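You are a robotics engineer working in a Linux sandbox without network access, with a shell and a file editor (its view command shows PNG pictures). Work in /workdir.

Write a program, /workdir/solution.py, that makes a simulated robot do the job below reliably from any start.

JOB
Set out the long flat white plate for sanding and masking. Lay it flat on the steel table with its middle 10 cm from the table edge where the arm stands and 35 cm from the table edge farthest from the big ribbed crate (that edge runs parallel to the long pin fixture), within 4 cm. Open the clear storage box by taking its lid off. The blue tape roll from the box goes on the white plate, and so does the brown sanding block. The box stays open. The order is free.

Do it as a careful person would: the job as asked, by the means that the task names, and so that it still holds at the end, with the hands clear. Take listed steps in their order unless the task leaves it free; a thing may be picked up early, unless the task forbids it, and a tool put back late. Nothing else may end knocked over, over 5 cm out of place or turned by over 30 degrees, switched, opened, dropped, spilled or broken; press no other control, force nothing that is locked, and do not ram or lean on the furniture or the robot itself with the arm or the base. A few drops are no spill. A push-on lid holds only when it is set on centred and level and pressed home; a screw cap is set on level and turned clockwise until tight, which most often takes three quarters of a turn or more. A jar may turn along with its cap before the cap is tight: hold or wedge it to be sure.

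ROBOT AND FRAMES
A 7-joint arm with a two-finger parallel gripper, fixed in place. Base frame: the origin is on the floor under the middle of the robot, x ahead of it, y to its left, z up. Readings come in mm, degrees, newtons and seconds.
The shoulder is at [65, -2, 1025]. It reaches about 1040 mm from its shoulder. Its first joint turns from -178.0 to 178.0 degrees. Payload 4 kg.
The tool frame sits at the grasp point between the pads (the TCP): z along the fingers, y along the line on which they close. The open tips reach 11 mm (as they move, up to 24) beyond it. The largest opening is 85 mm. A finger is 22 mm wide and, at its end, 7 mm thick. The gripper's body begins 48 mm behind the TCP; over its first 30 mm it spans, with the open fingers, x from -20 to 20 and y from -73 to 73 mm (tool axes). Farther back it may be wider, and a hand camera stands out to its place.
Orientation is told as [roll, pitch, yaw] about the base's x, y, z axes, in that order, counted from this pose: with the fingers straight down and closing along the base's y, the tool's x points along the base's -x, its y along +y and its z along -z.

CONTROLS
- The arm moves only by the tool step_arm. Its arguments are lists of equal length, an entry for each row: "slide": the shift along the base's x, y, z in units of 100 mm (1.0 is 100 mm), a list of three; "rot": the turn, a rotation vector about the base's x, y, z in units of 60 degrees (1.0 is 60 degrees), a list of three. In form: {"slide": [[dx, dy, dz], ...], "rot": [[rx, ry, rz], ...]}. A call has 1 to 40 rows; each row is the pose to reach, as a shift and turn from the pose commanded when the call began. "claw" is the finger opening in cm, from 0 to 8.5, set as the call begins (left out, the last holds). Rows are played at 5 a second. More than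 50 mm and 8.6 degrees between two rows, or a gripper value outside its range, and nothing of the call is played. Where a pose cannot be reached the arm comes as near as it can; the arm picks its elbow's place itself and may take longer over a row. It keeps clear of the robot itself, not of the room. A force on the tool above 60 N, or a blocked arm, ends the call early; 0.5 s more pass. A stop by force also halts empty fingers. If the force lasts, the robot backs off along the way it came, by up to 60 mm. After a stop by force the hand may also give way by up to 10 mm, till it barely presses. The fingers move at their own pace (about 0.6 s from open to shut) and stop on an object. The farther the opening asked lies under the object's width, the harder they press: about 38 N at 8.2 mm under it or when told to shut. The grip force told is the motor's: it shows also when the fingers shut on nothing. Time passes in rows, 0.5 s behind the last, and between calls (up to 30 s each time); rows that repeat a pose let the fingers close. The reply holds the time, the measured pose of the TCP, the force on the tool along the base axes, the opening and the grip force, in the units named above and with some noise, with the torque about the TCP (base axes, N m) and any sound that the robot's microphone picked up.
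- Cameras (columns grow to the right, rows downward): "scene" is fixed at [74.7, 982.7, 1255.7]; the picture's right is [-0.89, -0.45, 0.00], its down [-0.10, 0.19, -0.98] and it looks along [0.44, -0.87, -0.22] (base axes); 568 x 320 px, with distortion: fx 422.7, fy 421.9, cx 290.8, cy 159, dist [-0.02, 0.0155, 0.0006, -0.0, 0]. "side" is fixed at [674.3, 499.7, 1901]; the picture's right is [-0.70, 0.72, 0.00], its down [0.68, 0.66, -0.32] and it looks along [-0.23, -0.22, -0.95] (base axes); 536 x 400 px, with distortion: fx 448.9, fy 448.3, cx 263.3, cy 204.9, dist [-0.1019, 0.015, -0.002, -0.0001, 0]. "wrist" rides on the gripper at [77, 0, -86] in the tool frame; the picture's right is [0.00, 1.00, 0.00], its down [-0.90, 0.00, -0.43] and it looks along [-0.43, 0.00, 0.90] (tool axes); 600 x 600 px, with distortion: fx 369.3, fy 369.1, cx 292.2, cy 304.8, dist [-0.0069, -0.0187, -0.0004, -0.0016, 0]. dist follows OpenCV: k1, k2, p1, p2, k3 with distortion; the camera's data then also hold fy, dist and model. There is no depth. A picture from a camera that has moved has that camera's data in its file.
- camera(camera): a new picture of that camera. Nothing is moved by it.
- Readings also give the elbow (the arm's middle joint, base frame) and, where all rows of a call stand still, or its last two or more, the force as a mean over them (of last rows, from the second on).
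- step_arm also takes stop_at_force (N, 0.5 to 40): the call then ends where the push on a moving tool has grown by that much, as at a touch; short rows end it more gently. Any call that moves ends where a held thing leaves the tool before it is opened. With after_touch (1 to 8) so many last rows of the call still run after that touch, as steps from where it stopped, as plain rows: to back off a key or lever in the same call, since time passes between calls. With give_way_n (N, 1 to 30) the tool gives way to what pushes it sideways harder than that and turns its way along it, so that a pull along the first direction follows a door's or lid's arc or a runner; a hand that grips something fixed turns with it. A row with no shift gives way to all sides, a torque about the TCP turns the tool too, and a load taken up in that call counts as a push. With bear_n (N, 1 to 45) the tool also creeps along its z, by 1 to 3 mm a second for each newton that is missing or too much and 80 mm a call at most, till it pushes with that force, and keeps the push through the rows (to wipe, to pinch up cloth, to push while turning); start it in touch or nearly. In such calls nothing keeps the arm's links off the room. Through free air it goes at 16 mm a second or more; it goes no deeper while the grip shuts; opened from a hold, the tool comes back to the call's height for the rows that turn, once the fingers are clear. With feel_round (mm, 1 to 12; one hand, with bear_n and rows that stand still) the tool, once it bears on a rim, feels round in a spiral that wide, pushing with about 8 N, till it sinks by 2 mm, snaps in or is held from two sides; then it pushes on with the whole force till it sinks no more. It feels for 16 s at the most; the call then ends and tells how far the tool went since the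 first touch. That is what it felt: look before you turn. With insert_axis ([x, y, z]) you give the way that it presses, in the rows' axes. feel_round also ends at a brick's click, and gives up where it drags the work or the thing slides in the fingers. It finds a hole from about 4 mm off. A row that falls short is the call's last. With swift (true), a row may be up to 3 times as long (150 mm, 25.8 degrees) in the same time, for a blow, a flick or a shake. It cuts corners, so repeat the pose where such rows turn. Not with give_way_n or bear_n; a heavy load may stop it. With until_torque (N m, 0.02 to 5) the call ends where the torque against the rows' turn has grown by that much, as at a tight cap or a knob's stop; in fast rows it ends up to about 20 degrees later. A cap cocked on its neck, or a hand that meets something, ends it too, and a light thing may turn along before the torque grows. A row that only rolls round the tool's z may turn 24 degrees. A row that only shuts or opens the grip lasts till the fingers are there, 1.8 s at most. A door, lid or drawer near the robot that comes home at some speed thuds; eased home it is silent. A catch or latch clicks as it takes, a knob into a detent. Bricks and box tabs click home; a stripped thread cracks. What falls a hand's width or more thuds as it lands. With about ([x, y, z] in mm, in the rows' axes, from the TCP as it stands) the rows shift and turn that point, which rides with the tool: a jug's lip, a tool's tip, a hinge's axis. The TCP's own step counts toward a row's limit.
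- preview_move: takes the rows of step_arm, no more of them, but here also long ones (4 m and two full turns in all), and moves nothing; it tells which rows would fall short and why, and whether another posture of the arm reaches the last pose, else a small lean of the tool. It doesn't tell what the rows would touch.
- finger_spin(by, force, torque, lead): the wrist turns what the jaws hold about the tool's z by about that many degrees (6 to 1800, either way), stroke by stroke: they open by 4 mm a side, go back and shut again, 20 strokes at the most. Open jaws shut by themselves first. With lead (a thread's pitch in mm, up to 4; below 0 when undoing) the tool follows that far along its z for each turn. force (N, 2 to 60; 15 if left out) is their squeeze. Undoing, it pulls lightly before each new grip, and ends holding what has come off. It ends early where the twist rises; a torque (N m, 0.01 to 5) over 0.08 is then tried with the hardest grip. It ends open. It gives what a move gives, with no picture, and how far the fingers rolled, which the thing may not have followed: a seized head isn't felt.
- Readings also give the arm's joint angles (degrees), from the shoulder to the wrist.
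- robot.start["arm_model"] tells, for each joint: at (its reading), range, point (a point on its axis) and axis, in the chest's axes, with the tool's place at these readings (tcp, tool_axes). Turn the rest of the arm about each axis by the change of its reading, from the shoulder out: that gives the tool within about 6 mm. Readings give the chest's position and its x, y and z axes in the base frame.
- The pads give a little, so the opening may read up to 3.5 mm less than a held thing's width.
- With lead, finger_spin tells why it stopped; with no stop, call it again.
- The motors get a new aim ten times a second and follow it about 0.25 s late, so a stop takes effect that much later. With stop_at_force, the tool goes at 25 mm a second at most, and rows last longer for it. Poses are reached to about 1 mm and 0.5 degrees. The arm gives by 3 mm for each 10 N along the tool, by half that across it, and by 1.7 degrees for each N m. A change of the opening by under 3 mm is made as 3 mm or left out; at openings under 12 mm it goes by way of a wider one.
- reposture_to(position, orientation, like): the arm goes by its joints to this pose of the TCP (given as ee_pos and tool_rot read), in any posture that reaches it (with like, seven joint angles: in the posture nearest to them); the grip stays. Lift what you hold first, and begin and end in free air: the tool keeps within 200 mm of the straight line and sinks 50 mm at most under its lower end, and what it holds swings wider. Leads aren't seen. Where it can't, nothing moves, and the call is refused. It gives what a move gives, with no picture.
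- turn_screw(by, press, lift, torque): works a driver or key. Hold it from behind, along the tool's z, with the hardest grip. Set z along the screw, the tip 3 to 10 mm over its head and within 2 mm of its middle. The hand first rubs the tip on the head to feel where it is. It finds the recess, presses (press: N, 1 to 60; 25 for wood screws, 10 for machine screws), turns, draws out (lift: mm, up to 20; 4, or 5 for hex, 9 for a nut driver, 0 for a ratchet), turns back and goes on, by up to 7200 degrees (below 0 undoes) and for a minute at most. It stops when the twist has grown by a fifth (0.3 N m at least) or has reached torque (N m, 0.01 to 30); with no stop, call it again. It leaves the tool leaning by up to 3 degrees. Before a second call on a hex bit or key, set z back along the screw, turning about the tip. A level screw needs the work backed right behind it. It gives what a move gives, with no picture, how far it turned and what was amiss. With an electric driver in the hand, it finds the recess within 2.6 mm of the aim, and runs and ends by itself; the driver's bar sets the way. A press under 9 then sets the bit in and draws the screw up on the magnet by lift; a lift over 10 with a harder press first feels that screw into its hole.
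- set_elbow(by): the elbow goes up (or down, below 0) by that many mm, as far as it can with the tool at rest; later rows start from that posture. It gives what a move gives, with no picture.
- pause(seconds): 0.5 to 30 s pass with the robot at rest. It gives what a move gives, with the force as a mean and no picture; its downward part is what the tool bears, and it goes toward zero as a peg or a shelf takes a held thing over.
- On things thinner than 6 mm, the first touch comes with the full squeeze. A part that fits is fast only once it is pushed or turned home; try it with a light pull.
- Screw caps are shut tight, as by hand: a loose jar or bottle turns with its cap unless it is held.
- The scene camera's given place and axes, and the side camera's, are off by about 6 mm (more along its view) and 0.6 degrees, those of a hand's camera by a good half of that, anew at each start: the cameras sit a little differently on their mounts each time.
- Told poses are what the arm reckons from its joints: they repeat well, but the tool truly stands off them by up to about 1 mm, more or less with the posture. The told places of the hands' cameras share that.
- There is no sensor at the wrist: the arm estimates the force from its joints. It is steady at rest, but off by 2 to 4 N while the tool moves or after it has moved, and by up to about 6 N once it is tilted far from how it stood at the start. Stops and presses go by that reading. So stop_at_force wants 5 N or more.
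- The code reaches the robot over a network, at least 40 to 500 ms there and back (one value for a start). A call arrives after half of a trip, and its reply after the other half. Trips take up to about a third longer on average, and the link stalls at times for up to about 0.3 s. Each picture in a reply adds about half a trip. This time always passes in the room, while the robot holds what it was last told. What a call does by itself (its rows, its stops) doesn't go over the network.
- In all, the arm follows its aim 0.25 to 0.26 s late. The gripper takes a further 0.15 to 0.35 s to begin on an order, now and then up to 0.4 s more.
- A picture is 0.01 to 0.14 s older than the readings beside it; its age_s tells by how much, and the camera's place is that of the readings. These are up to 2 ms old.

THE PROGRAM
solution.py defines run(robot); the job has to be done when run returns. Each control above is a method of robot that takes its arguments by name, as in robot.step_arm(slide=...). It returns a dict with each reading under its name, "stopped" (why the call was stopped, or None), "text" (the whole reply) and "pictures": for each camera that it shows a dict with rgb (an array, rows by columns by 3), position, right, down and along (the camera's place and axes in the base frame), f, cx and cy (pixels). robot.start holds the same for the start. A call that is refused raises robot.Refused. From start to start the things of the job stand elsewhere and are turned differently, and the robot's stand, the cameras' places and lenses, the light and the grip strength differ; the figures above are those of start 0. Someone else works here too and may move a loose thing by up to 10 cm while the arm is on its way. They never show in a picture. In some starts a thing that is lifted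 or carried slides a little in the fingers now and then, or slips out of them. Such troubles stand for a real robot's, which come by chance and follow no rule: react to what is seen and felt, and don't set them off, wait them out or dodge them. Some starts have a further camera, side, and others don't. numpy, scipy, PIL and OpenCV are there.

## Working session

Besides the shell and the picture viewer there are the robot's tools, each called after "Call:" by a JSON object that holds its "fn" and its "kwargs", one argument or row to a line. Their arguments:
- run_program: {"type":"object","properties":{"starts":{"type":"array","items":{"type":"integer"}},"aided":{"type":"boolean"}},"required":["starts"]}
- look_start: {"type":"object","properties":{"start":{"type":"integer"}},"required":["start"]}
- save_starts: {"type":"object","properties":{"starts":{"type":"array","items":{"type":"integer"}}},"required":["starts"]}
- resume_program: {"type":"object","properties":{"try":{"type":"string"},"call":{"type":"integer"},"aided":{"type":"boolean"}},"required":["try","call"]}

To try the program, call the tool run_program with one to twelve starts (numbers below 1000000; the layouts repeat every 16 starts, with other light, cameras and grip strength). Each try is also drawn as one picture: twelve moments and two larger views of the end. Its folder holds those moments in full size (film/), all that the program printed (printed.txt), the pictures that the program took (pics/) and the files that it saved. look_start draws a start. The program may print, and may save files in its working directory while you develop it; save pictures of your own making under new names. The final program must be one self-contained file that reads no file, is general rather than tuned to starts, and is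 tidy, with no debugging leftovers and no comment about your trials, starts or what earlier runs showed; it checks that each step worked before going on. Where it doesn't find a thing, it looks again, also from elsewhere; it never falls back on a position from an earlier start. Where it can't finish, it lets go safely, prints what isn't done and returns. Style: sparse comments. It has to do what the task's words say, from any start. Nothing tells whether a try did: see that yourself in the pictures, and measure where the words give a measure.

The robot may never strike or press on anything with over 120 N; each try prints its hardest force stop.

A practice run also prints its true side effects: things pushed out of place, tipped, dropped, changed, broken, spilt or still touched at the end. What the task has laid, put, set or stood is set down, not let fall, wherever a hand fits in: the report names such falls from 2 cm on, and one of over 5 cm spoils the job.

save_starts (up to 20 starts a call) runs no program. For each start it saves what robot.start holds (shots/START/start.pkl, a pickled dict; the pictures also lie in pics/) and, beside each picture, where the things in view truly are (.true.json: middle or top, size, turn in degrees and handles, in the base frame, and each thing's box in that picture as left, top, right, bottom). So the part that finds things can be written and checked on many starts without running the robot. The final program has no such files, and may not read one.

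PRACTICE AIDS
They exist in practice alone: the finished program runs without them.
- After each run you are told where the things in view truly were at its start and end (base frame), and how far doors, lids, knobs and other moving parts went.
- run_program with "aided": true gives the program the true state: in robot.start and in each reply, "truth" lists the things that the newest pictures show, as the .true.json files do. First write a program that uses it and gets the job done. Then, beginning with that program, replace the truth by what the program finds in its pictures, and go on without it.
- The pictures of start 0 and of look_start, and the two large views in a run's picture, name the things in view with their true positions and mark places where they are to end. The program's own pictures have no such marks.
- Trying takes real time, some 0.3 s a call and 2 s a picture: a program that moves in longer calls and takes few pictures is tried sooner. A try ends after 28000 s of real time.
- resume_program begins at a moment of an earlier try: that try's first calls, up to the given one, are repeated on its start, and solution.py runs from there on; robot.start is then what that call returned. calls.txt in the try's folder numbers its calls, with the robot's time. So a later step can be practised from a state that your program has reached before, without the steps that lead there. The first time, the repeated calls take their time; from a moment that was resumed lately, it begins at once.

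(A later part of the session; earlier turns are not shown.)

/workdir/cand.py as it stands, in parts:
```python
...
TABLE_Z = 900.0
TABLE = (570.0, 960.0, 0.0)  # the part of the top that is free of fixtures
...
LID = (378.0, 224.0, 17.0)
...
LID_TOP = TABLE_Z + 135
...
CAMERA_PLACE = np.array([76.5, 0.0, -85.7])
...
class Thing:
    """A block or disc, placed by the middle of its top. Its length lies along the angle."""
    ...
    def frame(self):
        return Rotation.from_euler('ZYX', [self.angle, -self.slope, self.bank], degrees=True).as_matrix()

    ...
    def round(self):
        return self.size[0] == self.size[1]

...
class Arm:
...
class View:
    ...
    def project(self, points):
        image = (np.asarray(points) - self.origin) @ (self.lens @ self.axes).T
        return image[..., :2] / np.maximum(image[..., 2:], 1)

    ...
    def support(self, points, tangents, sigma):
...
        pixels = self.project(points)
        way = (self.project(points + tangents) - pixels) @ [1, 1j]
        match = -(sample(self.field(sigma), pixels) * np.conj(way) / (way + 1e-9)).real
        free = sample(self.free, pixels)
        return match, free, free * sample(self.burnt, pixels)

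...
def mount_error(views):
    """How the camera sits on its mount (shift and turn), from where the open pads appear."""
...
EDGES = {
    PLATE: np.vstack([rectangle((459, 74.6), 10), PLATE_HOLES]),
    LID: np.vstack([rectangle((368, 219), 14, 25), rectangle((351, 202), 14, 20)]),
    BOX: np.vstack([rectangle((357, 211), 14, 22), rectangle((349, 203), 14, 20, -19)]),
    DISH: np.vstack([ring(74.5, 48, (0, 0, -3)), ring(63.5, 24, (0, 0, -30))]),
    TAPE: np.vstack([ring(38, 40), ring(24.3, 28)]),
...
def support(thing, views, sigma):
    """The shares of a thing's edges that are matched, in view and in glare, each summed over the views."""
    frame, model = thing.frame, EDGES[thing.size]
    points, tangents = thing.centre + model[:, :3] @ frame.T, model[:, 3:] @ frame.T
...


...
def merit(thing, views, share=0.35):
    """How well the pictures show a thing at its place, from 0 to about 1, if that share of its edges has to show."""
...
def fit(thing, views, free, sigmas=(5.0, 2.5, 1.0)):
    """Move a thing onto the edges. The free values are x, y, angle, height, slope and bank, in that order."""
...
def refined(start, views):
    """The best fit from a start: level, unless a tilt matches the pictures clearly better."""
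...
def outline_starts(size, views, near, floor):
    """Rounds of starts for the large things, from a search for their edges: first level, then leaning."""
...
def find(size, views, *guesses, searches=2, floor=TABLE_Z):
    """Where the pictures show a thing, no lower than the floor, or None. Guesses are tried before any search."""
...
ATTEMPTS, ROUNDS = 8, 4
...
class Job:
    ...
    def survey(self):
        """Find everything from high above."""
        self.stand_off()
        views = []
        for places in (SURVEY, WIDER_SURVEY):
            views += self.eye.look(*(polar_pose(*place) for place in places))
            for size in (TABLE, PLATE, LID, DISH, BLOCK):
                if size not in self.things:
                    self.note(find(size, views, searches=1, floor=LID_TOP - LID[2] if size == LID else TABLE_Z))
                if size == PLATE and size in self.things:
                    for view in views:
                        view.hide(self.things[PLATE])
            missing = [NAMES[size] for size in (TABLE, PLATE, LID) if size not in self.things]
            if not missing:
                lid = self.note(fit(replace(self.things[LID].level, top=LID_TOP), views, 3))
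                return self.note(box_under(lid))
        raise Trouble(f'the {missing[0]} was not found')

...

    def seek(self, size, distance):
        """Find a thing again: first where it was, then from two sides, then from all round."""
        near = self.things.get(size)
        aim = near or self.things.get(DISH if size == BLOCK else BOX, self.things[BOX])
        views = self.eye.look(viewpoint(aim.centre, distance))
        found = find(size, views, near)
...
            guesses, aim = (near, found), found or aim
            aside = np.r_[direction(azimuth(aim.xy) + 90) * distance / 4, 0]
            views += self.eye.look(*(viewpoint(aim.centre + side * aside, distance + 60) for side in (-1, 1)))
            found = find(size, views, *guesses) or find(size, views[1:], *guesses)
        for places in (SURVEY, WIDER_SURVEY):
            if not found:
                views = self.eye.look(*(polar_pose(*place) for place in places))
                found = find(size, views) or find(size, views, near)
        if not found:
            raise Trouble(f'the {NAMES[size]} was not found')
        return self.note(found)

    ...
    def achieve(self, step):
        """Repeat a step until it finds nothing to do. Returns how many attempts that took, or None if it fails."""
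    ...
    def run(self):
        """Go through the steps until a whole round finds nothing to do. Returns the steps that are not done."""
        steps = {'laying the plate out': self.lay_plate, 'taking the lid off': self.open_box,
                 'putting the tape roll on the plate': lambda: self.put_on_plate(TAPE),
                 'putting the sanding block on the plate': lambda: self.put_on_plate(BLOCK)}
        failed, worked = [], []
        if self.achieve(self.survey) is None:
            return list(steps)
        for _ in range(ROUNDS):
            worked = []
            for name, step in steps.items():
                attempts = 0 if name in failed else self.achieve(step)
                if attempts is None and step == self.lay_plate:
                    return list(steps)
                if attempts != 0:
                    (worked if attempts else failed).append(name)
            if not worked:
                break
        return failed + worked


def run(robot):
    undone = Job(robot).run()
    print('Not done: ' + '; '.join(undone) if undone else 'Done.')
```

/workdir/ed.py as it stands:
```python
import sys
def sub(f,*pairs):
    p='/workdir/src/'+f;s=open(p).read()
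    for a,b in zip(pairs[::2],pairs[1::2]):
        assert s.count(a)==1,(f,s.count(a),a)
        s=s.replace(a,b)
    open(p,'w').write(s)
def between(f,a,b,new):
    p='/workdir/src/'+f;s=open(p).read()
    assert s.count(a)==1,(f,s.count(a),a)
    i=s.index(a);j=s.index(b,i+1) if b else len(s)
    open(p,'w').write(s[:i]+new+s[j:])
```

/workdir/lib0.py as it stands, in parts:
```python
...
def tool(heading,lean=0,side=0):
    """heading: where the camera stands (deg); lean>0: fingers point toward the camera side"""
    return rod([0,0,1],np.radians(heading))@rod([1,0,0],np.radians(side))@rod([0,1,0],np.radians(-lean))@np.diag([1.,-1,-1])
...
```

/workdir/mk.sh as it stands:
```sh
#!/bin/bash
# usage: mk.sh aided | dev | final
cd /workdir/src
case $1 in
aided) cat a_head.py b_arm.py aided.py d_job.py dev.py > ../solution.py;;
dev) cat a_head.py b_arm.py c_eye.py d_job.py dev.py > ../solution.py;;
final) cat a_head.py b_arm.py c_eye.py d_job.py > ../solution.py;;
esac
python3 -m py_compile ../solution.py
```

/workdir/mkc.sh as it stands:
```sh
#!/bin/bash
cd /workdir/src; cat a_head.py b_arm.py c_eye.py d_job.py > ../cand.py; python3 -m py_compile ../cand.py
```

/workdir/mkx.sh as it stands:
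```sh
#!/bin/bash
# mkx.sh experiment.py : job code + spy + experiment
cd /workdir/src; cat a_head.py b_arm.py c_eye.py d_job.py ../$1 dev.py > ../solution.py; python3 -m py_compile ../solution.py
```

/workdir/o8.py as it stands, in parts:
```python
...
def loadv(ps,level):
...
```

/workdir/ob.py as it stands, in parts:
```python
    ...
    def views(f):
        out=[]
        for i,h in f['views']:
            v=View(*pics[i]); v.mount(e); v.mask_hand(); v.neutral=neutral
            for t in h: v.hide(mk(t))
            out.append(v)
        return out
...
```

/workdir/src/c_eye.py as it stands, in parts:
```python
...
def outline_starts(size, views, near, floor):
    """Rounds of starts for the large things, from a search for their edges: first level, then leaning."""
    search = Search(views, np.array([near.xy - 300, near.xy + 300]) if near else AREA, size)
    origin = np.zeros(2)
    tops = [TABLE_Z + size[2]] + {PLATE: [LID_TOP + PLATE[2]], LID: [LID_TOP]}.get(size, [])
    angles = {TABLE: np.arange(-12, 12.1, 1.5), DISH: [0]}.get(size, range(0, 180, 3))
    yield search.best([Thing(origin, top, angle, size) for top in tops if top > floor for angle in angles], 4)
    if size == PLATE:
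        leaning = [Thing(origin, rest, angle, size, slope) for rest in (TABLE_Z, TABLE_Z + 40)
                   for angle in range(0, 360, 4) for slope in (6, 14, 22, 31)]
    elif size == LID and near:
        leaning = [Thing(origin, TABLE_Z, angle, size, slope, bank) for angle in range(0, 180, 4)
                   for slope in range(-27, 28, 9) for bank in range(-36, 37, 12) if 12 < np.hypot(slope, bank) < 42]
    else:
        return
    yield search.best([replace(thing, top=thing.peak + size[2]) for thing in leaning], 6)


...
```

Call:
{"fn": "run_program", "kwargs": {
  "starts": [520007]
}}

```text
start 520007: the program ran to its end; ended at 445 s after 248 calls; force stops 0; side effects: none; picture: runs/068_start520007/film.png
truly, at the start (base frame, mm): flat white plate middle [567.0, 180.0, 1038.0], turned 180.0 degrees; bare table strip top [370.0, 345.0, 900.0], turned 180.0 degrees; clear storage box middle [589.0, 185.0, 963.0], turned -174.0 degrees; tape roll middle [598.0, 293.0, 990.0], turned 180.0 degrees; sanding block middle [307.0, 200.0, 933.0], turned 180.0 degrees; storage box lid middle [589.0, 185.0, 1026.0], turned -174.0 degrees; steel parts dish middle [307.0, 200.0, 921.0], turned 180.0 degrees; label roll middle [623.0, 104.0, 960.0], turned -174.0 degrees; sealed pack of bushes middle [589.0, 185.0, 947.0], turned -174.0 degrees; sealed pack of bushes middle [578.0, 292.0, 941.0], turned -174.0 degrees
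truly, at the end (base frame, mm): flat white plate middle [567.0, 180.0, 1038.0], turned 180.0 degrees; bare table strip top [370.0, 345.0, 900.0], turned 180.0 degrees; clear storage box middle [589.0, 185.0, 963.0], turned -174.0 degrees; tape roll middle [598.0, 293.0, 990.0], turned 180.0 degrees; sanding block middle [307.0, 200.0, 933.0], turned 180.0 degrees
Interrupted: the table was not found
Interrupted: the table was not found
Interrupted: the table was not found
Interrupted: the table was not found
Interrupted: the table was not found
Interrupted: the table was not found
Interrupted: the table was not found
Interrupted: the table was not found
Not done: laying the plate out; taking the lid off; putting the tape roll on the plate; putting the sanding block on the plate
```

```bash
cd /workdir && grep FIND runs/068_start520007/trace.txt | head -9; cat > o10.py <<'E'
import sys; sys.argv=['x','cand.py','0','1']
exec(open('o8.py').read().split("if __name__")[0])
ps=sorted(glob.glob('runs/068_start520007/pics/[0-9][0-9][0-9]_wrist.png'))[1:9]
V=loadv(ps,0); print(V[0].origin-V[0].tcp-V[0].tool@CAMERA_PLACE, V[0].neutral)
t=Thing(np.array([240.,950]),900,0,TABLE)
for W in (V[:4],V):
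    f=fit(t,W,3); print('true',f.xy.round(),round(f.angle,1),round(merit(f,W),2),[support(f,[v],1.0).round(2).tolist() for v in W])
    for s in next(outline_starts(TABLE,W,None,900)):
        r=refined(s,W); print('  ',s.xy,s.angle,r.xy.round(),round(r.angle,1),round(merit(r,W),2))
print(mount_error(V[:4]))
W=Image.new('RGB',(1800,900))
for i,v in enumerate(V):
    im=v.rgb.astype(np.uint8).copy()
    for q in v.project(f.centre+EDGES[TABLE][::2,:3]@f.frame.T): cv2.circle(im,tuple(int(x) for x in q.clip(-9,999)),1,(255,0,0),-1)
    W.paste(Image.fromarray(im).resize((450,450)),(i%4*450,i//4*450))
W.save('v/o7.png')
E
python3 o10.py
```

```text
      FIND table 4 None 0.1s
      FIND plate 4 568,179,1041 a0 s0 b0 q0.60 5.0s
      FIND lid 4 589,183,1035 a96 s0 b0 q0.67 2.8s
      FIND dish 4 307,198,942 a-2 s0 b0 q0.90 0.9s
      FIND sanding block 4 None 3.8s
      FIND table 8 None 0.1s
      FIND sanding block 8 None 12.5s
      FIND table 4 None 0.1s
      FIND sanding block 4 None 4.8s
[-1.25177617  3.35894674  6.8298055 ] [2.0647049e-04 2.5663376e-03 5.5599060e+00]
true [241. 951.] 0.1 0.73 [[0.68, 0.95, 0.02], [0.04, 0.04, 0.0], [0.0, 0.0, 0.0], [0.13, 0.22, 0.03]]
true [241. 950.] 0.0 0.84 [[0.65, 0.95, 0.05], [0.04, 0.04, 0.0], [0.0, 0.0, 0.0], [0.13, 0.22, 0.03], [0.0, 0.0, 0.0], [0.0, 0.0, 0.0], [0.29, 0.31, 0.0], [0.39, 0.37, 0.0]]
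[ 5.78198577 -2.43764854 -4.48603069 -0.28350316  0.06149425  0.00851479]
```

```bash
cd /workdir && sed -i 's/for top in tops if top > floor for/for top in tops if top >= floor for/' src/c_eye.py && ./mkc.sh && ./mk.sh dev
```

```text
(no output)
```

Call:
{"fn": "run_program", "kwargs": {
  "starts": [520007]
}}

```text
start 520007: the program ran to its end; ended at 386 s after 170 calls; force stops 0; side effects: none; picture: runs/069_start520007/film.png
truly, at the start (base frame, mm): flat white plate middle [567.0, 180.0, 1038.0], turned 180.0 degrees; bare table strip top [370.0, 345.0, 900.0], turned 180.0 degrees; clear storage box middle [589.0, 185.0, 963.0], turned -174.0 degrees; tape roll middle [598.0, 293.0, 990.0], turned 180.0 degrees; sanding block middle [307.0, 200.0, 933.0], turned 180.0 degrees; storage box lid middle [589.0, 185.0, 1026.0], turned -174.0 degrees; steel parts dish middle [307.0, 200.0, 921.0], turned 180.0 degrees; label roll middle [623.0, 104.0, 960.0], turned -174.0 degrees; sealed pack of bushes middle [589.0, 185.0, 947.0], turned -174.0 degrees; sealed pack of bushes middle [578.0, 292.0, 941.0], turned -174.0 degrees
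truly, at the end (base frame, mm): flat white plate middle [341.0, 600.0, 903.0], turned -90.0 degrees; bare table strip top [370.0, 345.0, 900.0], turned 180.0 degrees; clear storage box middle [590.0, 185.0, 963.0], turned -174.0 degrees; tape roll middle [341.0, 657.0, 918.0], turned -170.0 degrees; sanding block middle [341.0, 524.0, 921.0], turned -90.0 degrees; steel parts dish middle [307.0, 200.0, 921.0], turned 180.0 degrees; sealed pack of bushes middle [578.0, 292.0, 941.0], turned -174.0 degrees; storage box lid middle [626.0, 635.0, 908.0], turned -169.0 degrees; sealed pack of bushes middle [590.0, 185.0, 947.0], turned -174.0 degrees
Done.
```

```bash
cd /workdir && grep FIND runs/069_start520007/trace.txt | head -70
```

```text
      FIND table 4 239,951,900 a0 s0 b0 q0.75 4.6s
      FIND plate 4 568,180,1041 a0 s0 b0 q0.63 4.1s
      FIND lid 4 588,185,1035 a96 s0 b0 q0.71 2.9s
      FIND dish 4 307,199,942 a4 s0 b0 q0.91 1.2s
      FIND sanding block 4 478,909,1001 a1 s0 b0 q0.56 4.7s
      FIND plate 1 568,180,1041 a0 s0 b0 q0.56 11.7s
      FIND plate 3 568,180,1041 a180 s0 b0 q0.61 16.9s
      FIND plate 1 568,179,1041 a180 s0 b0 q0.68 0.3s
      FIND plate 1 568,179,1042 a180 s0 b0 q0.72 0.2s
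      FIND plate 1 341,600,906 a90 s0 b0 q0.77 0.2s
      FIND plate 3 341,600,906 a90 s0 b0 q0.71 0.4s
      FIND lid 1 591,185,1035 a96 s0 b0 q0.77 0.3s
      FIND lid 3 591,185,1035 a96 s0 b0 q1.04 0.5s
      FIND lid 1 621,633,917 a100 s0 b0 q0.60 0.3s
      FIND lid 3 624,634,917 a101 s0 b0 q0.88 0.6s
      FIND tape roll 1 598,292,1004 a12 s0 b0 q1.07 0.7s
      FIND tape roll 1 598,293,1002 a18 s0 b0 q1.05 0.2s
      FIND tape roll 1 599,293,1002 a15 s0 b0 q0.94 0.3s
      FIND tape roll 1 341,657,927 a95 s0 b0 q1.08 0.4s
      FIND sanding block 1 670,989,998 a150 s-30 b40 q0.82 2.8s
      FIND sanding block 3 None 21.1s
      FIND sanding block 2 None 12.4s
      FIND sanding block 4 307,200,944 a0 s0 b0 q0.88 5.4s
      FIND sanding block 1 308,199,947 a0 s0 b0 q0.92 0.3s
      FIND sanding block 1 307,199,948 a-0 s0 b0 q0.93 0.3s
      FIND sanding block 1 340,524,937 a90 s0 b0 q0.85 2.8s
      FIND plate 1 341,600,906 a90 s0 b0 q0.59 8.8s
      FIND lid 1 624,636,917 a102 s0 b0 q0.31 0.2s
      FIND lid 3 624,635,917 a101 s0 b0 q0.92 0.5s
      FIND tape roll 1 341,657,927 a99 s0 b0 q1.08 0.3s
      FIND sanding block 1 340,524,938 a90 s0 b0 q0.86 0.3s
```

```bash
cd /workdir && cat > gain.py <<'E'


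_GAINS = [1.7, 1.4, 1.7, 0.5, 1.55, 1.7]
_pic = Arm.picture
def _picture(self):
    p = _pic(self)
    if not hasattr(self, 'rng'):
        self.rng = np.random.default_rng(int(np.asarray(self.robot.start['pictures']['wrist']['rgb']).sum()))
        self.gain = self.rng.choice(_GAINS); print('gain', self.gain)
    a = np.asarray(p['rgb'], np.float32)
    return dict(p, rgb=np.clip(np.minimum(a * self.gain, 255) + self.rng.normal(0, 1.2, (*a.shape[:2], 1)), 0, 255).round())
Arm.picture = _picture
E
./mkx.sh gain.py; cat > fq.sh <<'E'
#!/bin/bash
for d in runs/$1_*; do echo "== $d $(head -1 $d/printed.txt)"; grep FIND $d/trace.txt | awk '{t=$NF; sub("s","",t); if ($0 ~ /None/ || t+0>8) print}' | sed 's/ *FIND //' | head -${2:-8} | tr '\n' ';'; echo; done
E
chmod +x fq.sh
```

```text
(no output)
```

Call:
{"fn": "run_program", "kwargs": {
  "starts": [540000,540001,540002,540003,540004,540005,540006,540008]
}}

```text
start 540000: the program ran to its end; ended at 2508 s after 868 calls; force stops 0; side effects: none; picture: runs/070_start540000/film.png
truly, at the start (base frame, mm): flat white plate middle [620.0, 206.0, 1038.0], turned 180.0 degrees; clear storage box middle [642.0, 211.0, 963.0], turned -174.0 degrees; tape roll middle [651.0, 319.0, 990.0], turned 180.0 degrees; sanding block middle [360.0, 226.0, 933.0], turned 180.0 degrees; steel parts dish middle [360.0, 226.0, 921.0], turned 180.0 degrees
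truly, at the end (base frame, mm): flat white plate middle [344.0, 505.0, 903.0], turned -115.0 degrees; clear storage box middle [643.0, 211.0, 963.0], turned -174.0 degrees; tape roll middle [651.0, 319.0, 990.0], turned -180.0 degrees; sanding block middle [311.0, 435.0, 921.0], turned -116.0 degrees; storage box lid middle [637.0, 629.0, 908.0], turned -170.0 degrees; sealed pack of bushes middle [631.0, 318.0, 941.0], turned -174.0 degrees
gain 1.7
Interrupted: the lid was not found
Interrupted: the lid was not found
Interrupted: the tape roll was not found
Interrupted: the tape roll was not found
Interrupted: the tape roll was not found
Interrupted: the tape roll was not found
Interrupted: the tape roll was not found
Interrupted: the tape roll was not found
Interrupted: the tape roll was not found
Interrupted: the tape roll was not found
Interrupted: the hand cannot get at the sanding block
Interrupted: the sanding block was not found
Not done: putting the tape roll on the plate; putting the sanding block on the plate

start 540001: the program ran to its end; ended at 638 s after 238 calls; force stops 0; side effects: none; picture: runs/070_start540001/film.png
truly, at the start (base frame, mm): flat white plate middle [620.0, 232.0, 1038.0], turned 180.0 degrees; bare table strip top [370.0, 295.0, 900.0], turned 180.0 degrees; clear storage box middle [642.0, 237.0, 963.0], turned -174.0 degrees; tape roll middle [651.0, 345.0, 990.0], turned 180.0 degrees; sanding block middle [360.0, 252.0, 933.0], turned 180.0 degrees; steel parts dish middle [360.0, 252.0, 921.0], turned 180.0 degrees; storage box lid middle [642.0, 237.0, 1026.0], turned -174.0 degrees
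truly, at the end (base frame, mm): flat white plate middle [347.0, 555.0, 903.0], turned -65.0 degrees; bare table strip top [370.0, 295.0, 900.0], turned 180.0 degrees; clear storage box middle [652.0, 238.0, 963.0], turned -173.0 degrees; tape roll middle [323.0, 607.0, 918.0], turned 167.0 degrees; sanding block middle [379.0, 488.0, 921.0], turned -64.0 degrees; steel parts dish middle [360.0, 252.0, 921.0], turned 180.0 degrees; sealed pack of bushes middle [638.0, 344.0, 941.0], turned -173.0 degrees; storage box lid middle [566.0, 654.0, 908.0], turned -170.0 degrees; sealed pack of bushes middle [651.0, 238.0, 947.0], turned -173.0 degrees
gain 1.7
Interrupted: stopped in row 7: the held thing left the tool; the commanded pose is now the measured one
Interrupted: the plate did not come to rest in its place
Interrupted: stopped in row 14: the held thing left the tool; the commanded pose is now the measured one
Interrupted: stopped in row 6: the held thing left the tool; the commanded pose is now the measured one
Done.

start 540002: the program ran to its end; ended at 295 s after 128 calls; force stops 0; side effects: none; picture: runs/070_start540002/film.png
truly, at the start (base frame, mm): flat white plate middle [620.0, 282.0, 1038.0], turned 180.0 degrees; bare table strip top [370.0, 295.0, 900.0], turned 180.0 degrees; clear storage box middle [642.0, 287.0, 963.0], turned -174.0 degrees; tape roll middle [651.0, 395.0, 990.0], turned 180.0 degrees; sanding block middle [360.0, 302.0, 933.0], turned 180.0 degrees; steel parts dish middle [360.0, 302.0, 921.0], turned 180.0 degrees; storage box lid middle [642.0, 287.0, 1026.0], turned -174.0 degrees
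truly, at the end (base frame, mm): flat white plate middle [341.0, 549.0, 903.0], turned 175.0 degrees; bare table strip top [370.0, 295.0, 900.0], turned 180.0 degrees; clear storage box middle [643.0, 287.0, 963.0], turned -174.0 degrees; tape roll middle [285.0, 554.0, 918.0], turned -179.0 degrees; sanding block middle [416.0, 542.0, 921.0], turned 175.0 degrees; steel parts dish middle [360.0, 302.0, 921.0], turned -180.0 degrees; sealed pack of bushes middle [631.0, 394.0, 941.0], turned -174.0 degrees; sealed pack of bushes middle [643.0, 287.0, 947.0], turned -174.0 degrees; storage box lid middle [593.0, 743.0, 908.0], turned -140.0 degrees; label roll middle [676.0, 206.0, 961.0], turned -174.0 degrees
gain 1.4
Done.

start 540003: the program ran to its end; ended at 440 s after 176 calls; force stops 0; side effects: none; picture: runs/070_start540003/film.png
truly, at the start (base frame, mm): flat white plate middle [664.0, 180.0, 1038.0], turned 180.0 degrees; bare table strip top [370.0, 345.0, 900.0], turned 180.0 degrees; clear storage box middle [686.0, 185.0, 963.0], turned -174.0 degrees; tape roll middle [695.0, 293.0, 990.0], turned 180.0 degrees; sanding block middle [404.0, 200.0, 933.0], turned 180.0 degrees; steel parts dish middle [404.0, 200.0, 921.0], turned 180.0 degrees; storage box lid middle [686.0, 185.0, 1026.0], turned -174.0 degrees; sealed pack of bushes middle [675.0, 292.0, 941.0], turned -174.0 degrees; sealed pack of bushes middle [686.0, 185.0, 947.0], turned -174.0 degrees
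truly, at the end (base frame, mm): flat white plate middle [342.0, 600.0, 903.0], turned -90.0 degrees; bare table strip top [370.0, 345.0, 900.0], turned 180.0 degrees; clear storage box middle [687.0, 185.0, 963.0], turned -174.0 degrees; tape roll middle [343.0, 656.0, 918.0], turned -175.0 degrees; sanding block middle [343.0, 523.0, 921.0], turned -90.0 degrees; steel parts dish middle [404.0, 200.0, 921.0], turned 180.0 degrees; storage box lid middle [596.0, 613.0, 908.0], turned -170.0 degrees; sealed pack of bushes middle [675.0, 292.0, 941.0], turned -174.0 degrees
gain 0.5
Interrupted: stopped in row 7: the held thing left the tool; the commanded pose is now the measured one
Interrupted: stopped in row 19: the held thing left the tool; the commanded pose is now the measured one
Done.

start 540004: the program ran to its end; ended at 284 s after 122 calls; force stops 0; side effects: none; picture: runs/070_start540004/film.png
truly, at the start (base frame, mm): flat white plate middle [620.0, 55.0, 1038.0], turned 180.0 degrees; bare table strip top [370.0, 295.0, 900.0], turned 180.0 degrees; clear storage box middle [642.0, 60.0, 963.0], turned -174.0 degrees; tape roll middle [651.0, 168.0, 990.0], turned 180.0 degrees; sanding block middle [360.0, 75.0, 933.0], turned 180.0 degrees; steel parts dish middle [360.0, 75.0, 921.0], turned 180.0 degrees
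truly, at the end (base frame, mm): flat white plate middle [342.0, 554.0, 903.0], turned -90.0 degrees; bare table strip top [370.0, 295.0, 900.0], turned 180.0 degrees; clear storage box middle [643.0, 60.0, 963.0], turned -174.0 degrees; tape roll middle [342.0, 613.0, 918.0], turned -175.0 degrees; sanding block middle [343.0, 481.0, 921.0], turned -90.0 degrees; storage box lid middle [662.0, 506.0, 908.0], turned -180.0 degrees; steel parts dish middle [360.0, 76.0, 921.0], turned -180.0 degrees; sealed pack of bushes middle [631.0, 167.0, 941.0], turned -174.0 degrees
gain 1.4
Done.

start 540005: the program ran to its end; ended at 700 s after 232 calls; force stops 0; side effects: none; picture: runs/070_start540005/film.png
truly, at the start (base frame, mm): flat white plate middle [638.0, 130.0, 1038.0], turned 180.0 degrees; bare table strip top [420.0, 295.0, 900.0], turned 180.0 degrees; clear storage box middle [660.0, 135.0, 963.0], turned -174.0 degrees; tape roll middle [669.0, 243.0, 990.0], turned 180.0 degrees; sanding block middle [378.0, 150.0, 933.0], turned 180.0 degrees; steel parts dish middle [378.0, 150.0, 921.0], turned 180.0 degrees; storage box lid middle [660.0, 135.0, 1026.0], turned -174.0 degrees; label roll middle [694.0, 54.0, 960.0], turned -174.0 degrees
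truly, at the end (base frame, mm): flat white plate middle [393.0, 552.0, 903.0], turned -90.0 degrees; bare table strip top [420.0, 295.0, 900.0], turned 180.0 degrees; clear storage box middle [662.0, 134.0, 963.0], turned -174.0 degrees; tape roll middle [394.0, 610.0, 918.0], turned -178.0 degrees; sanding block middle [394.0, 478.0, 921.0], turned -90.0 degrees; steel parts dish middle [378.0, 150.0, 921.0], turned 180.0 degrees; storage box lid middle [658.0, 574.0, 908.0], turned -170.0 degrees; sealed pack of bushes middle [650.0, 241.0, 941.0], turned -174.0 degrees
gain 1.7
Interrupted: the hand cannot get at the plate
Interrupted: stopped in row 21: the held thing left the tool; the commanded pose is now the measured one
Interrupted: the hand cannot get at the plate
Interrupted: stopped in row 3: the held thing left the tool; the commanded pose is now the measured one
Done.

start 540006: the program ran to its end; ended at 465 s after 195 calls; force stops 0; side effects: none; picture: runs/070_start540006/film.png
truly, at the start (base frame, mm): flat white plate middle [620.0, 120.0, 1038.0], turned 180.0 degrees; bare table strip top [370.0, 245.0, 900.0], turned 180.0 degrees; clear storage box middle [642.0, 125.0, 963.0], turned -174.0 degrees; tape roll middle [651.0, 233.0, 990.0], turned 180.0 degrees; sanding block middle [360.0, 140.0, 933.0], turned 180.0 degrees; steel parts dish middle [360.0, 140.0, 921.0], turned 180.0 degrees; sealed pack of bushes middle [631.0, 232.0, 941.0], turned -174.0 degrees; storage box lid middle [642.0, 125.0, 1026.0], turned -174.0 degrees; sealed pack of bushes middle [642.0, 125.0, 947.0], turned -174.0 degrees
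truly, at the end (base frame, mm): flat white plate middle [343.0, 504.0, 903.0], turned -90.0 degrees; bare table strip top [370.0, 245.0, 900.0], turned 180.0 degrees; clear storage box middle [644.0, 124.0, 963.0], turned -173.0 degrees; tape roll middle [344.0, 562.0, 918.0], turned -179.0 degrees; sanding block middle [343.0, 430.0, 921.0], turned -91.0 degrees; steel parts dish middle [360.0, 137.0, 921.0], turned 178.0 degrees; sealed pack of bushes middle [632.0, 231.0, 941.0], turned -173.0 degrees; storage box lid middle [656.0, 564.0, 908.0], turned 180.0 degrees
gain 1.4
Interrupted: stopped in row 18: the held thing left the tool; the commanded pose is now the measured one
Interrupted: stopped in row 8: the held thing left the tool; the commanded pose is now the measured one
Interrupted: stopped in row 22: the held thing left the tool; the commanded pose is now the measured one
Done.

start 540008: the program ran to its end; ended at 723 s after 218 calls; force stops 0; side effects: none; picture: runs/070_start540008/film.png
truly, at the start (base frame, mm): flat white plate middle [670.0, 61.0, 1038.0], turned 180.0 degrees; bare table strip top [420.0, 295.0, 900.0], turned 180.0 degrees; clear storage box middle [692.0, 66.0, 963.0], turned -174.0 degrees; tape roll middle [701.0, 174.0, 990.0], turned 180.0 degrees; sanding block middle [410.0, 81.0, 933.0], turned 180.0 degrees; steel parts dish middle [410.0, 81.0, 921.0], turned 180.0 degrees; storage box lid middle [692.0, 66.0, 1026.0], turned -174.0 degrees; sealed pack of bushes middle [681.0, 173.0, 941.0], turned -174.0 degrees; sealed pack of bushes middle [692.0, 66.0, 947.0], turned -174.0 degrees
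truly, at the end (base frame, mm): flat white plate middle [392.0, 553.0, 903.0], turned -90.0 degrees; bare table strip top [420.0, 295.0, 900.0], turned 180.0 degrees; clear storage box middle [693.0, 66.0, 963.0], turned -174.0 degrees; tape roll middle [394.0, 609.0, 918.0], turned -176.0 degrees; sanding block middle [395.0, 478.0, 921.0], turned -90.0 degrees; storage box lid middle [711.0, 508.0, 908.0], turned -180.0 degrees; steel parts dish middle [410.0, 81.0, 921.0], turned -180.0 degrees; sealed pack of bushes middle [681.0, 173.0, 941.0], turned -174.0 degrees
gain 1.7
Done.
```

```bash
cd /workdir && grep FIND runs/070_start540000/trace.txt | head -42 | cut -c12-; python3 - <<'E'
import glob,numpy as np,json
from PIL import Image
for d in sorted(glob.glob('/workdir/runs/070*')):
    ps=sorted(glob.glob(d+'/pics/[0-9][0-9][0-9]_wrist.png'))[1:5]
    print(d[-6:],np.median([np.array(Image.open(p).convert('RGB'))[:400].mean(axis=2) for p in ps]).round(),open(d+'/printed.txt').readline().strip())
d='/workdir/runs/070_start540000'
import re
tr=open(d+'/trace.txt').read().split('\n'); i=next(i for i,l in enumerate(tr) if 'FIND tape' in l); k=int([l for l in tr[:i] if 'camera' in l][-1].split()[-1])
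ps=sorted(glob.glob(d+'/pics/[0-9][0-9][0-9]_wrist.png'))[1:]
W=Image.new('RGB',(1800,600))
for j in range(3): W.paste(Image.fromarray(np.clip(np.array(Image.open(ps[k+j]).convert('RGB'))*1.7,0,255).astype(np.uint8)),(600*j,0))
W.save('/workdir/v/o7.png'); print(ps[k])
E
```

```text
table 4 243,856,900 a0 s0 b0 q0.73 29.6s
plate 4 623,206,1041 a0 s0 b0 q0.54 18.9s
lid 4 None 14.1s
dish 4 363,227,942 a3 s0 b0 q0.85 2.9s
sanding block 4 362,227,945 a1 s0 b0 q0.73 22.4s
lid 8 None 14.3s
lid 4 None 4.4s
lid 8 None 15.0s
lid 4 673,212,1035 a94 s0 b0 q0.62 11.1s
plate 1 None 31.8s
plate 3 None 33.7s
plate 2 None 44.3s
plate 4 623,206,1041 a0 s0 b0 q0.57 98.1s
plate 1 621,206,1041 a0 s0 b0 q0.74 0.2s
plate 1 620,206,1041 a0 s0 b0 q0.68 0.5s
plate 1 345,507,906 a65 s0 b0 q0.69 0.3s
lid 1 682,214,1035 a93 s0 b0 q0.55 27.1s
lid 3 720,263,917 a87 s0 b0 q0.74 52.6s
tape roll 1 None 0.1s
tape roll 3 None 0.1s
tape roll 2 None 0.0s
tape roll 4 None 0.4s
tape roll 4 None 0.0s
tape roll 4 None 0.2s
tape roll 4 None 0.0s
tape roll 1 None 0.1s
tape roll 3 None 0.1s
tape roll 2 None 0.0s
tape roll 4 None 0.2s
tape roll 4 None 0.0s
tape roll 4 None 0.2s
tape roll 4 None 0.0s
tape roll 1 None 0.1s
tape roll 3 None 0.1s
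tape roll 2 None 0.0s
tape roll 4 None 0.5s
tape roll 4 None 0.0s
tape roll 4 None 0.5s
tape roll 4 None 0.0s
tape roll 1 None 0.0s
tape roll 3 None 0.2s
tape roll 2 None 0.0s
540000 161.0 gain 1.7
540001 135.0 gain 1.7
540002 145.0 gain 1.4
540003 142.0 gain 0.5
540004 140.0 gain 1.4
540005 148.0 gain 1.7
540006 142.0 gain 1.4
540008 152.0 gain 1.7
/workdir/runs/070_start540000/pics/157_wrist.png
```

View /workdir/v/o7.png

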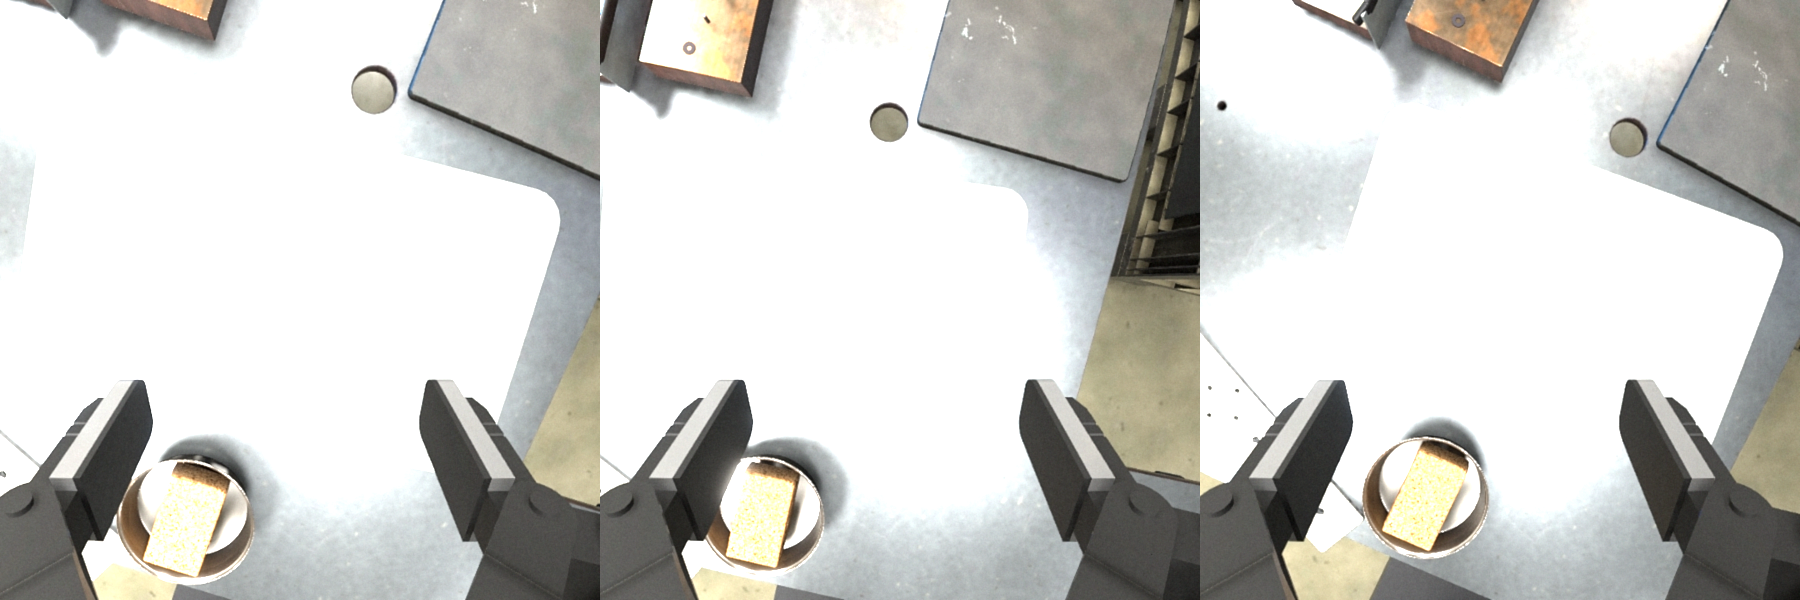

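```bash
cd /workdir && cat mkd.sh; cat > e25.py <<'E'
from ed import *
f='d_job.py'
sub(f,"floor=LID_TOP - LID[2] if size == LID else TABLE_Z))","floor=self.floor(size)))",
"""    def seek(self, size, distance):
""","""    def floor(self, size):
        \"\"\"The height above which a thing is expected: the lid is on the box until it has been lifted.\"\"\"
        return TABLE_Z + (50 if size == LID and not self.lid_grip else 0)

    def seek(self, size, distance):
""",
"""        near = self.things.get(size)
""","""        near, floor = self.things.get(size), self.floor(size)
""",
"""        found = find(size, views, near)
""","""        found = find(size, views, near, floor=floor)
""",
"""            found = find(size, views, *guesses) or find(size, views[1:], *guesses)
""","""            found = find(size, views, *guesses, floor=floor) or find(size, views[1:], *guesses, floor=floor)
""")
between(f,"        failed, worked = [], []\n","\n\ndef run(robot)",'''        if self.achieve(self.survey) is None:
            return list(steps)
        attempts = {}
        for _ in range(ROUNDS):
            for name, step in steps.items():
                attempts[name] = self.achieve(step)
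                if attempts[name] is None and step == self.lay_plate:
                    return list(steps)
            if not any(attempts.values()):
                break
        return [name for name in steps if attempts[name] != 0]
''')
sub(f,"until a whole round finds nothing to do.","until a whole round changes nothing.")
E
python3 e25.py; ./mkc.sh; diff final_v4.py cand.py
```

```text
#!/bin/bash
# mkd.sh "[(LID,10,600)]"
cd /workdir; ./mk.sh dev; sed -i "s/^_DROP = None/_DROP = $1/" solution.py; python3 -m py_compile solution.py
8c8
< from functools import cache
---
> from functools import cache, cached_property
322a323
> BURNT = 249  # from here on a colour channel has lost its detail
361a363,364
>         self.burnt = cv2.erode(np.float32(self.rgb.min(axis=2) > BURNT), np.ones((3, 3)))
>         self.blank = cv2.erode(self.burnt, np.ones((9, 9)))
404c407
<         """How well the picture's edges follow a model at each point, and whether the point is in view."""
---
>         """How well the picture's edges follow a model at each point, whether that is in view, and whether in glare."""
407c410,412
<         return -(sample(self.field(sigma), pixels) * np.conj(way) / (way + 1e-9)).real, sample(self.free, pixels)
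---
>         match = -(sample(self.field(sigma), pixels) * np.conj(way) / (way + 1e-9)).real
>         free = sample(self.free, pixels)
>         return match, free, free * sample(self.burnt, pixels)
411c416
<             ratio = (self.colours[..., :2] - self.neutral) @ [1, 1j] / complex(*tint)
---
>             ratio = (self.colours - self.neutral)[..., :2] @ [1, 1j] / complex(*tint)
413c418,419
<             self.fields[tint] = ((ratio.real > 0.7) & (np.abs(np.angle(ratio)) < 0.3) & bright) * self.free
---
>             strength, spread = np.where(self.rgb.max(axis=2) > BURNT, [[[0.15]], [[0.95]]], [[[0.7]], [[0.3]]])
>             self.fields[tint] = ((ratio.real > strength) & (np.abs(np.angle(ratio)) < spread) & bright) * self.free
415a422,426
>     @cached_property
>     def pale(self):
>         """Where a white thing could be. The brighter the pictures, the nearer it has to come to burning out."""
>         return np.float32(self.rgb.min(axis=2) > 0.8 * np.exp(2 * self.neutral[2]) / 255 - 12)
> 
467c478
<             self.neutral = np.median([view.colours[:300, :, :2] for view in views], axis=(0, 1, 2))
---
>             self.neutral = np.median([view.colours[:300] for view in views], axis=(0, 1, 2))
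496,497c507,508
< PLATE_HOLES = [ring(radius, 8, (side * x, side * y, 0)) for side in (-1, 1)
<                for x, y, radius in ((185, 0, 5), (62, 0, 5), (25, 0, 3.4), (0, 25, 3.4))]
---
> PLATE_HOLES = np.vstack([ring(radius, 8, (side * x, side * y, 0)) for side in (-1, 1)
>                          for x, y, radius in ((185, 0, 5), (62, 0, 5), (25, 0, 3.4), (0, 25, 3.4))])
499c510
<     PLATE: np.vstack([rectangle((459, 74.6), 10), *PLATE_HOLES]),
---
>     PLATE: np.vstack([rectangle((459, 74.6), 10), PLATE_HOLES]),
505,506c516,518
<     TABLE: np.array([(0, -y, 0, 0, 1, 0) for y in range(8, 800, 12)] +
<                     [(x, 0, 0, 1, 0, 0) for x in range(8, 450, 8)], float),
---
>     # Beyond the corner the tangents lie crosswise, so that a line which runs on, as floor joints do, counts against it.
>     TABLE: np.array([(0, -y, 0, 0, 1, 0) for y in (*range(8, 72, 4), *range(72, 800, 12))] +
>                     [(x, 0, 0, x > 0, x < 0, 0) for x in range(-196, 450, 8)], float),
508c520,521
< FACES = {TAPE: ring(31.5, 24)[:, :3], BLOCK: grid(96, 48, 16), LID: grid(330, 180, 8)}
---
> FACES = {TAPE: ring(31.5, 24)[:, :3], BLOCK: grid(96, 48, 16), LID: grid(330, 180, 8), PLATE: PLATE_HOLES[:, :3]}
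> PALE = (PLATE, LID)
512c525
<           BLOCK: (0.55, 0.85), TABLE: (0.55, 0.75)}
---
>           BLOCK: (0.55, 0.85), TABLE: (0.5, 0.7)}
516c529
<     """The sum of the edge support over a thing's edge points in all views, and how many of them are in view."""
---
>     """The shares of a thing's edges that are matched, in view and in glare, each summed over the views."""
519c532,537
<     return np.sum([view.support(points, tangents, sigma) for view in views], axis=(0, 2))
---
>     return np.sum([view.support(points, tangents, sigma) for view in views], axis=(0, 2)) / len(model)
> 
> 
> def dazzling(thing, views):
>     _, seen, burnt = support(thing, views, 1.0)
>     return burnt > 0.3 * seen
528,531c546,549
< def merit(thing, views):
<     """How well the pictures show a thing at its place, from 0 to about 1."""
<     total, count = support(thing, views, 1.0)
<     value = total / max(count, 0.35 * len(EDGES[thing.size]))
---
> def merit(thing, views, share=0.35):
>     """How well the pictures show a thing at its place, from 0 to about 1, if that share of its edges has to show."""
>     matched, seen, burnt = support(thing, views, 1.0)
>     value = matched / max(seen if thing.tilt else seen - burnt, share)  # only level faces mirror the lamps
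534a553,555
>     if thing.size == PLATE:  # its holes show even in glare
>         blank = np.concatenate([face_values(thing, view, view.blank) for view in views])
>         return value * (1 - blank.sum() / max(len(blank), 1))
535a557,558
>         pale = np.concatenate([face_values(thing, view, view.pale) for view in views])
>         value *= min(1, 2 * pale.sum() / max(len(pale), 1))
544a568
>     weights = [-1, 0, -0.25 if thing.size == LID else 0]  # glare hides the lid's inner edge before its outer one
552c576
<         return -support(moved(change), views, sigma)[0] / len(EDGES[thing.size]) + 1e-5 * change @ change
---
>         return support(moved(change), views, sigma) @ weights + 1e-5 * change @ change
564c588
<     if start.size in (TABLE, BOX, DISH):
---
>     if start.size in (TABLE, BOX, DISH) or not start.tilt and dazzling(start, views):
578a603,604
>         # For a pale thing, glare may hide an edge, and there is none where nothing is pale.
>         self.odds = [(0.3 * view.burnt + cv2.dilate(view.pale, np.ones((7, 7))) - 1) * (size in PALE) for view in views]
585c611
<             for view in self.views:
---
>             for view, odds in zip(self.views, self.odds):
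587c613,614
<                 total = total + edge_field(view.flatten(view.rgb, *where)) * free[..., None]
---
>                 planes = np.dstack([edge_field(view.flatten(view.rgb, *where)), view.flatten(odds, *where)])
>                 total = total + planes * free[..., None]
601,602c628,629
<             for plane, weight in zip(self.layer(z), weights):
<                 cv2.scaleAdd(plane[y:y + self.cells[1], x:x + self.cells[0]], -weight, total, total)
---
>             for plane, weight in zip(self.layer(z), (*-weights, 1)):
>                 cv2.scaleAdd(plane[y:y + self.cells[1], x:x + self.cells[0]], weight, total, total)
642c669
< def outline_starts(size, views, near):
---
> def outline_starts(size, views, near, floor):
648c675
<     yield search.best([Thing(origin, top, angle, size) for top in tops for angle in angles], 4)
---
>     yield search.best([Thing(origin, top, angle, size) for top in tops if top >= floor for angle in angles], 4)
660,661c687,688
< def find(size, views, near=None, searches=2):
<     """Where the pictures show a thing, or None. It is tried near a given place before any search."""
---
> def find(size, views, *guesses, searches=2, floor=TABLE_Z):
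>     """Where the pictures show a thing, no lower than the floor, or None. Guesses are tried before any search."""
663,665c690,694
<     rounds = tinted_starts(size, views) if size in TINTS else outline_starts(size, views, near)
<     best, highest = None, enough
<     for starts in chain([[near]] if near else [], islice(rounds, searches)):
---
>     guesses = [guess for guess in guesses if guess]
>     near = guesses[-1] if guesses else None
>     rounds = tinted_starts(size, views) if size in TINTS else outline_starts(size, views, near, floor)
>     best, highest, strongest = None, 0, 0
>     for index, starts in enumerate(chain(([guess] for guess in guesses), islice(rounds, searches))):
667,669c696,699
<             value = merit(thing, views)
<             if value > highest and thing.bottom > TABLE_Z - 15:
<                 best, highest = thing, value
---
>             value = merit(thing, views, 0.1 if index < len(guesses) else 0.35)
>             evidence = (value - 0.35) * (support(thing, views, 1.0) @ [0, 1, -1])
>             if value > enough and evidence > strongest and thing.bottom > floor - 15:
>                 best, highest, strongest = thing, value, evidence
784c814
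<                     self.note(find(size, views, searches=1))
---
>                     self.note(find(size, views, searches=1, floor=self.floor(size)))
799a830,833
>     def floor(self, size):
>         """The height above which a thing is expected: the lid is on the box until it has been lifted."""
>         return TABLE_Z + (50 if size == LID and not self.lid_grip else 0)
> 
802c836
<         near = self.things.get(size)
---
>         near, floor = self.things.get(size), self.floor(size)
805,808c839,841
<         found = find(size, views, near)
<         if not found or found.tilt:
<             near = found or near
<             aim = near or aim
---
>         found = find(size, views, near, floor=floor)
>         if not found or found.tilt or dazzling(found, views):
>             guesses, aim = (near, found), found or aim
811c844
<             found = find(size, views, near) or find(size, views[1:], near)
---
>             found = find(size, views, *guesses, floor=floor) or find(size, views[1:], *guesses, floor=floor)
1217c1250
<         """Go through the steps until a whole round finds nothing to do. Returns the steps that are not done."""
---
>         """Go through the steps until a whole round changes nothing. Returns the steps that are not done."""
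1221d1253
<         failed, worked = [], []
1223a1256
>         attempts = {}
1225d1257
<             worked = []
1227,1228c1259,1260
<                 attempts = 0 if name in failed else self.achieve(step)
<                 if attempts is None and step == self.lay_plate:
---
>                 attempts[name] = self.achieve(step)
>                 if attempts[name] is None and step == self.lay_plate:
1230,1232c1262
<                 if attempts != 0:
<                     (worked if attempts else failed).append(name)
<             if not worked:
---
>             if not any(attempts.values()):
1234c1264
<         return failed + worked
---
>         return [name for name in steps if attempts[name] != 0]
```

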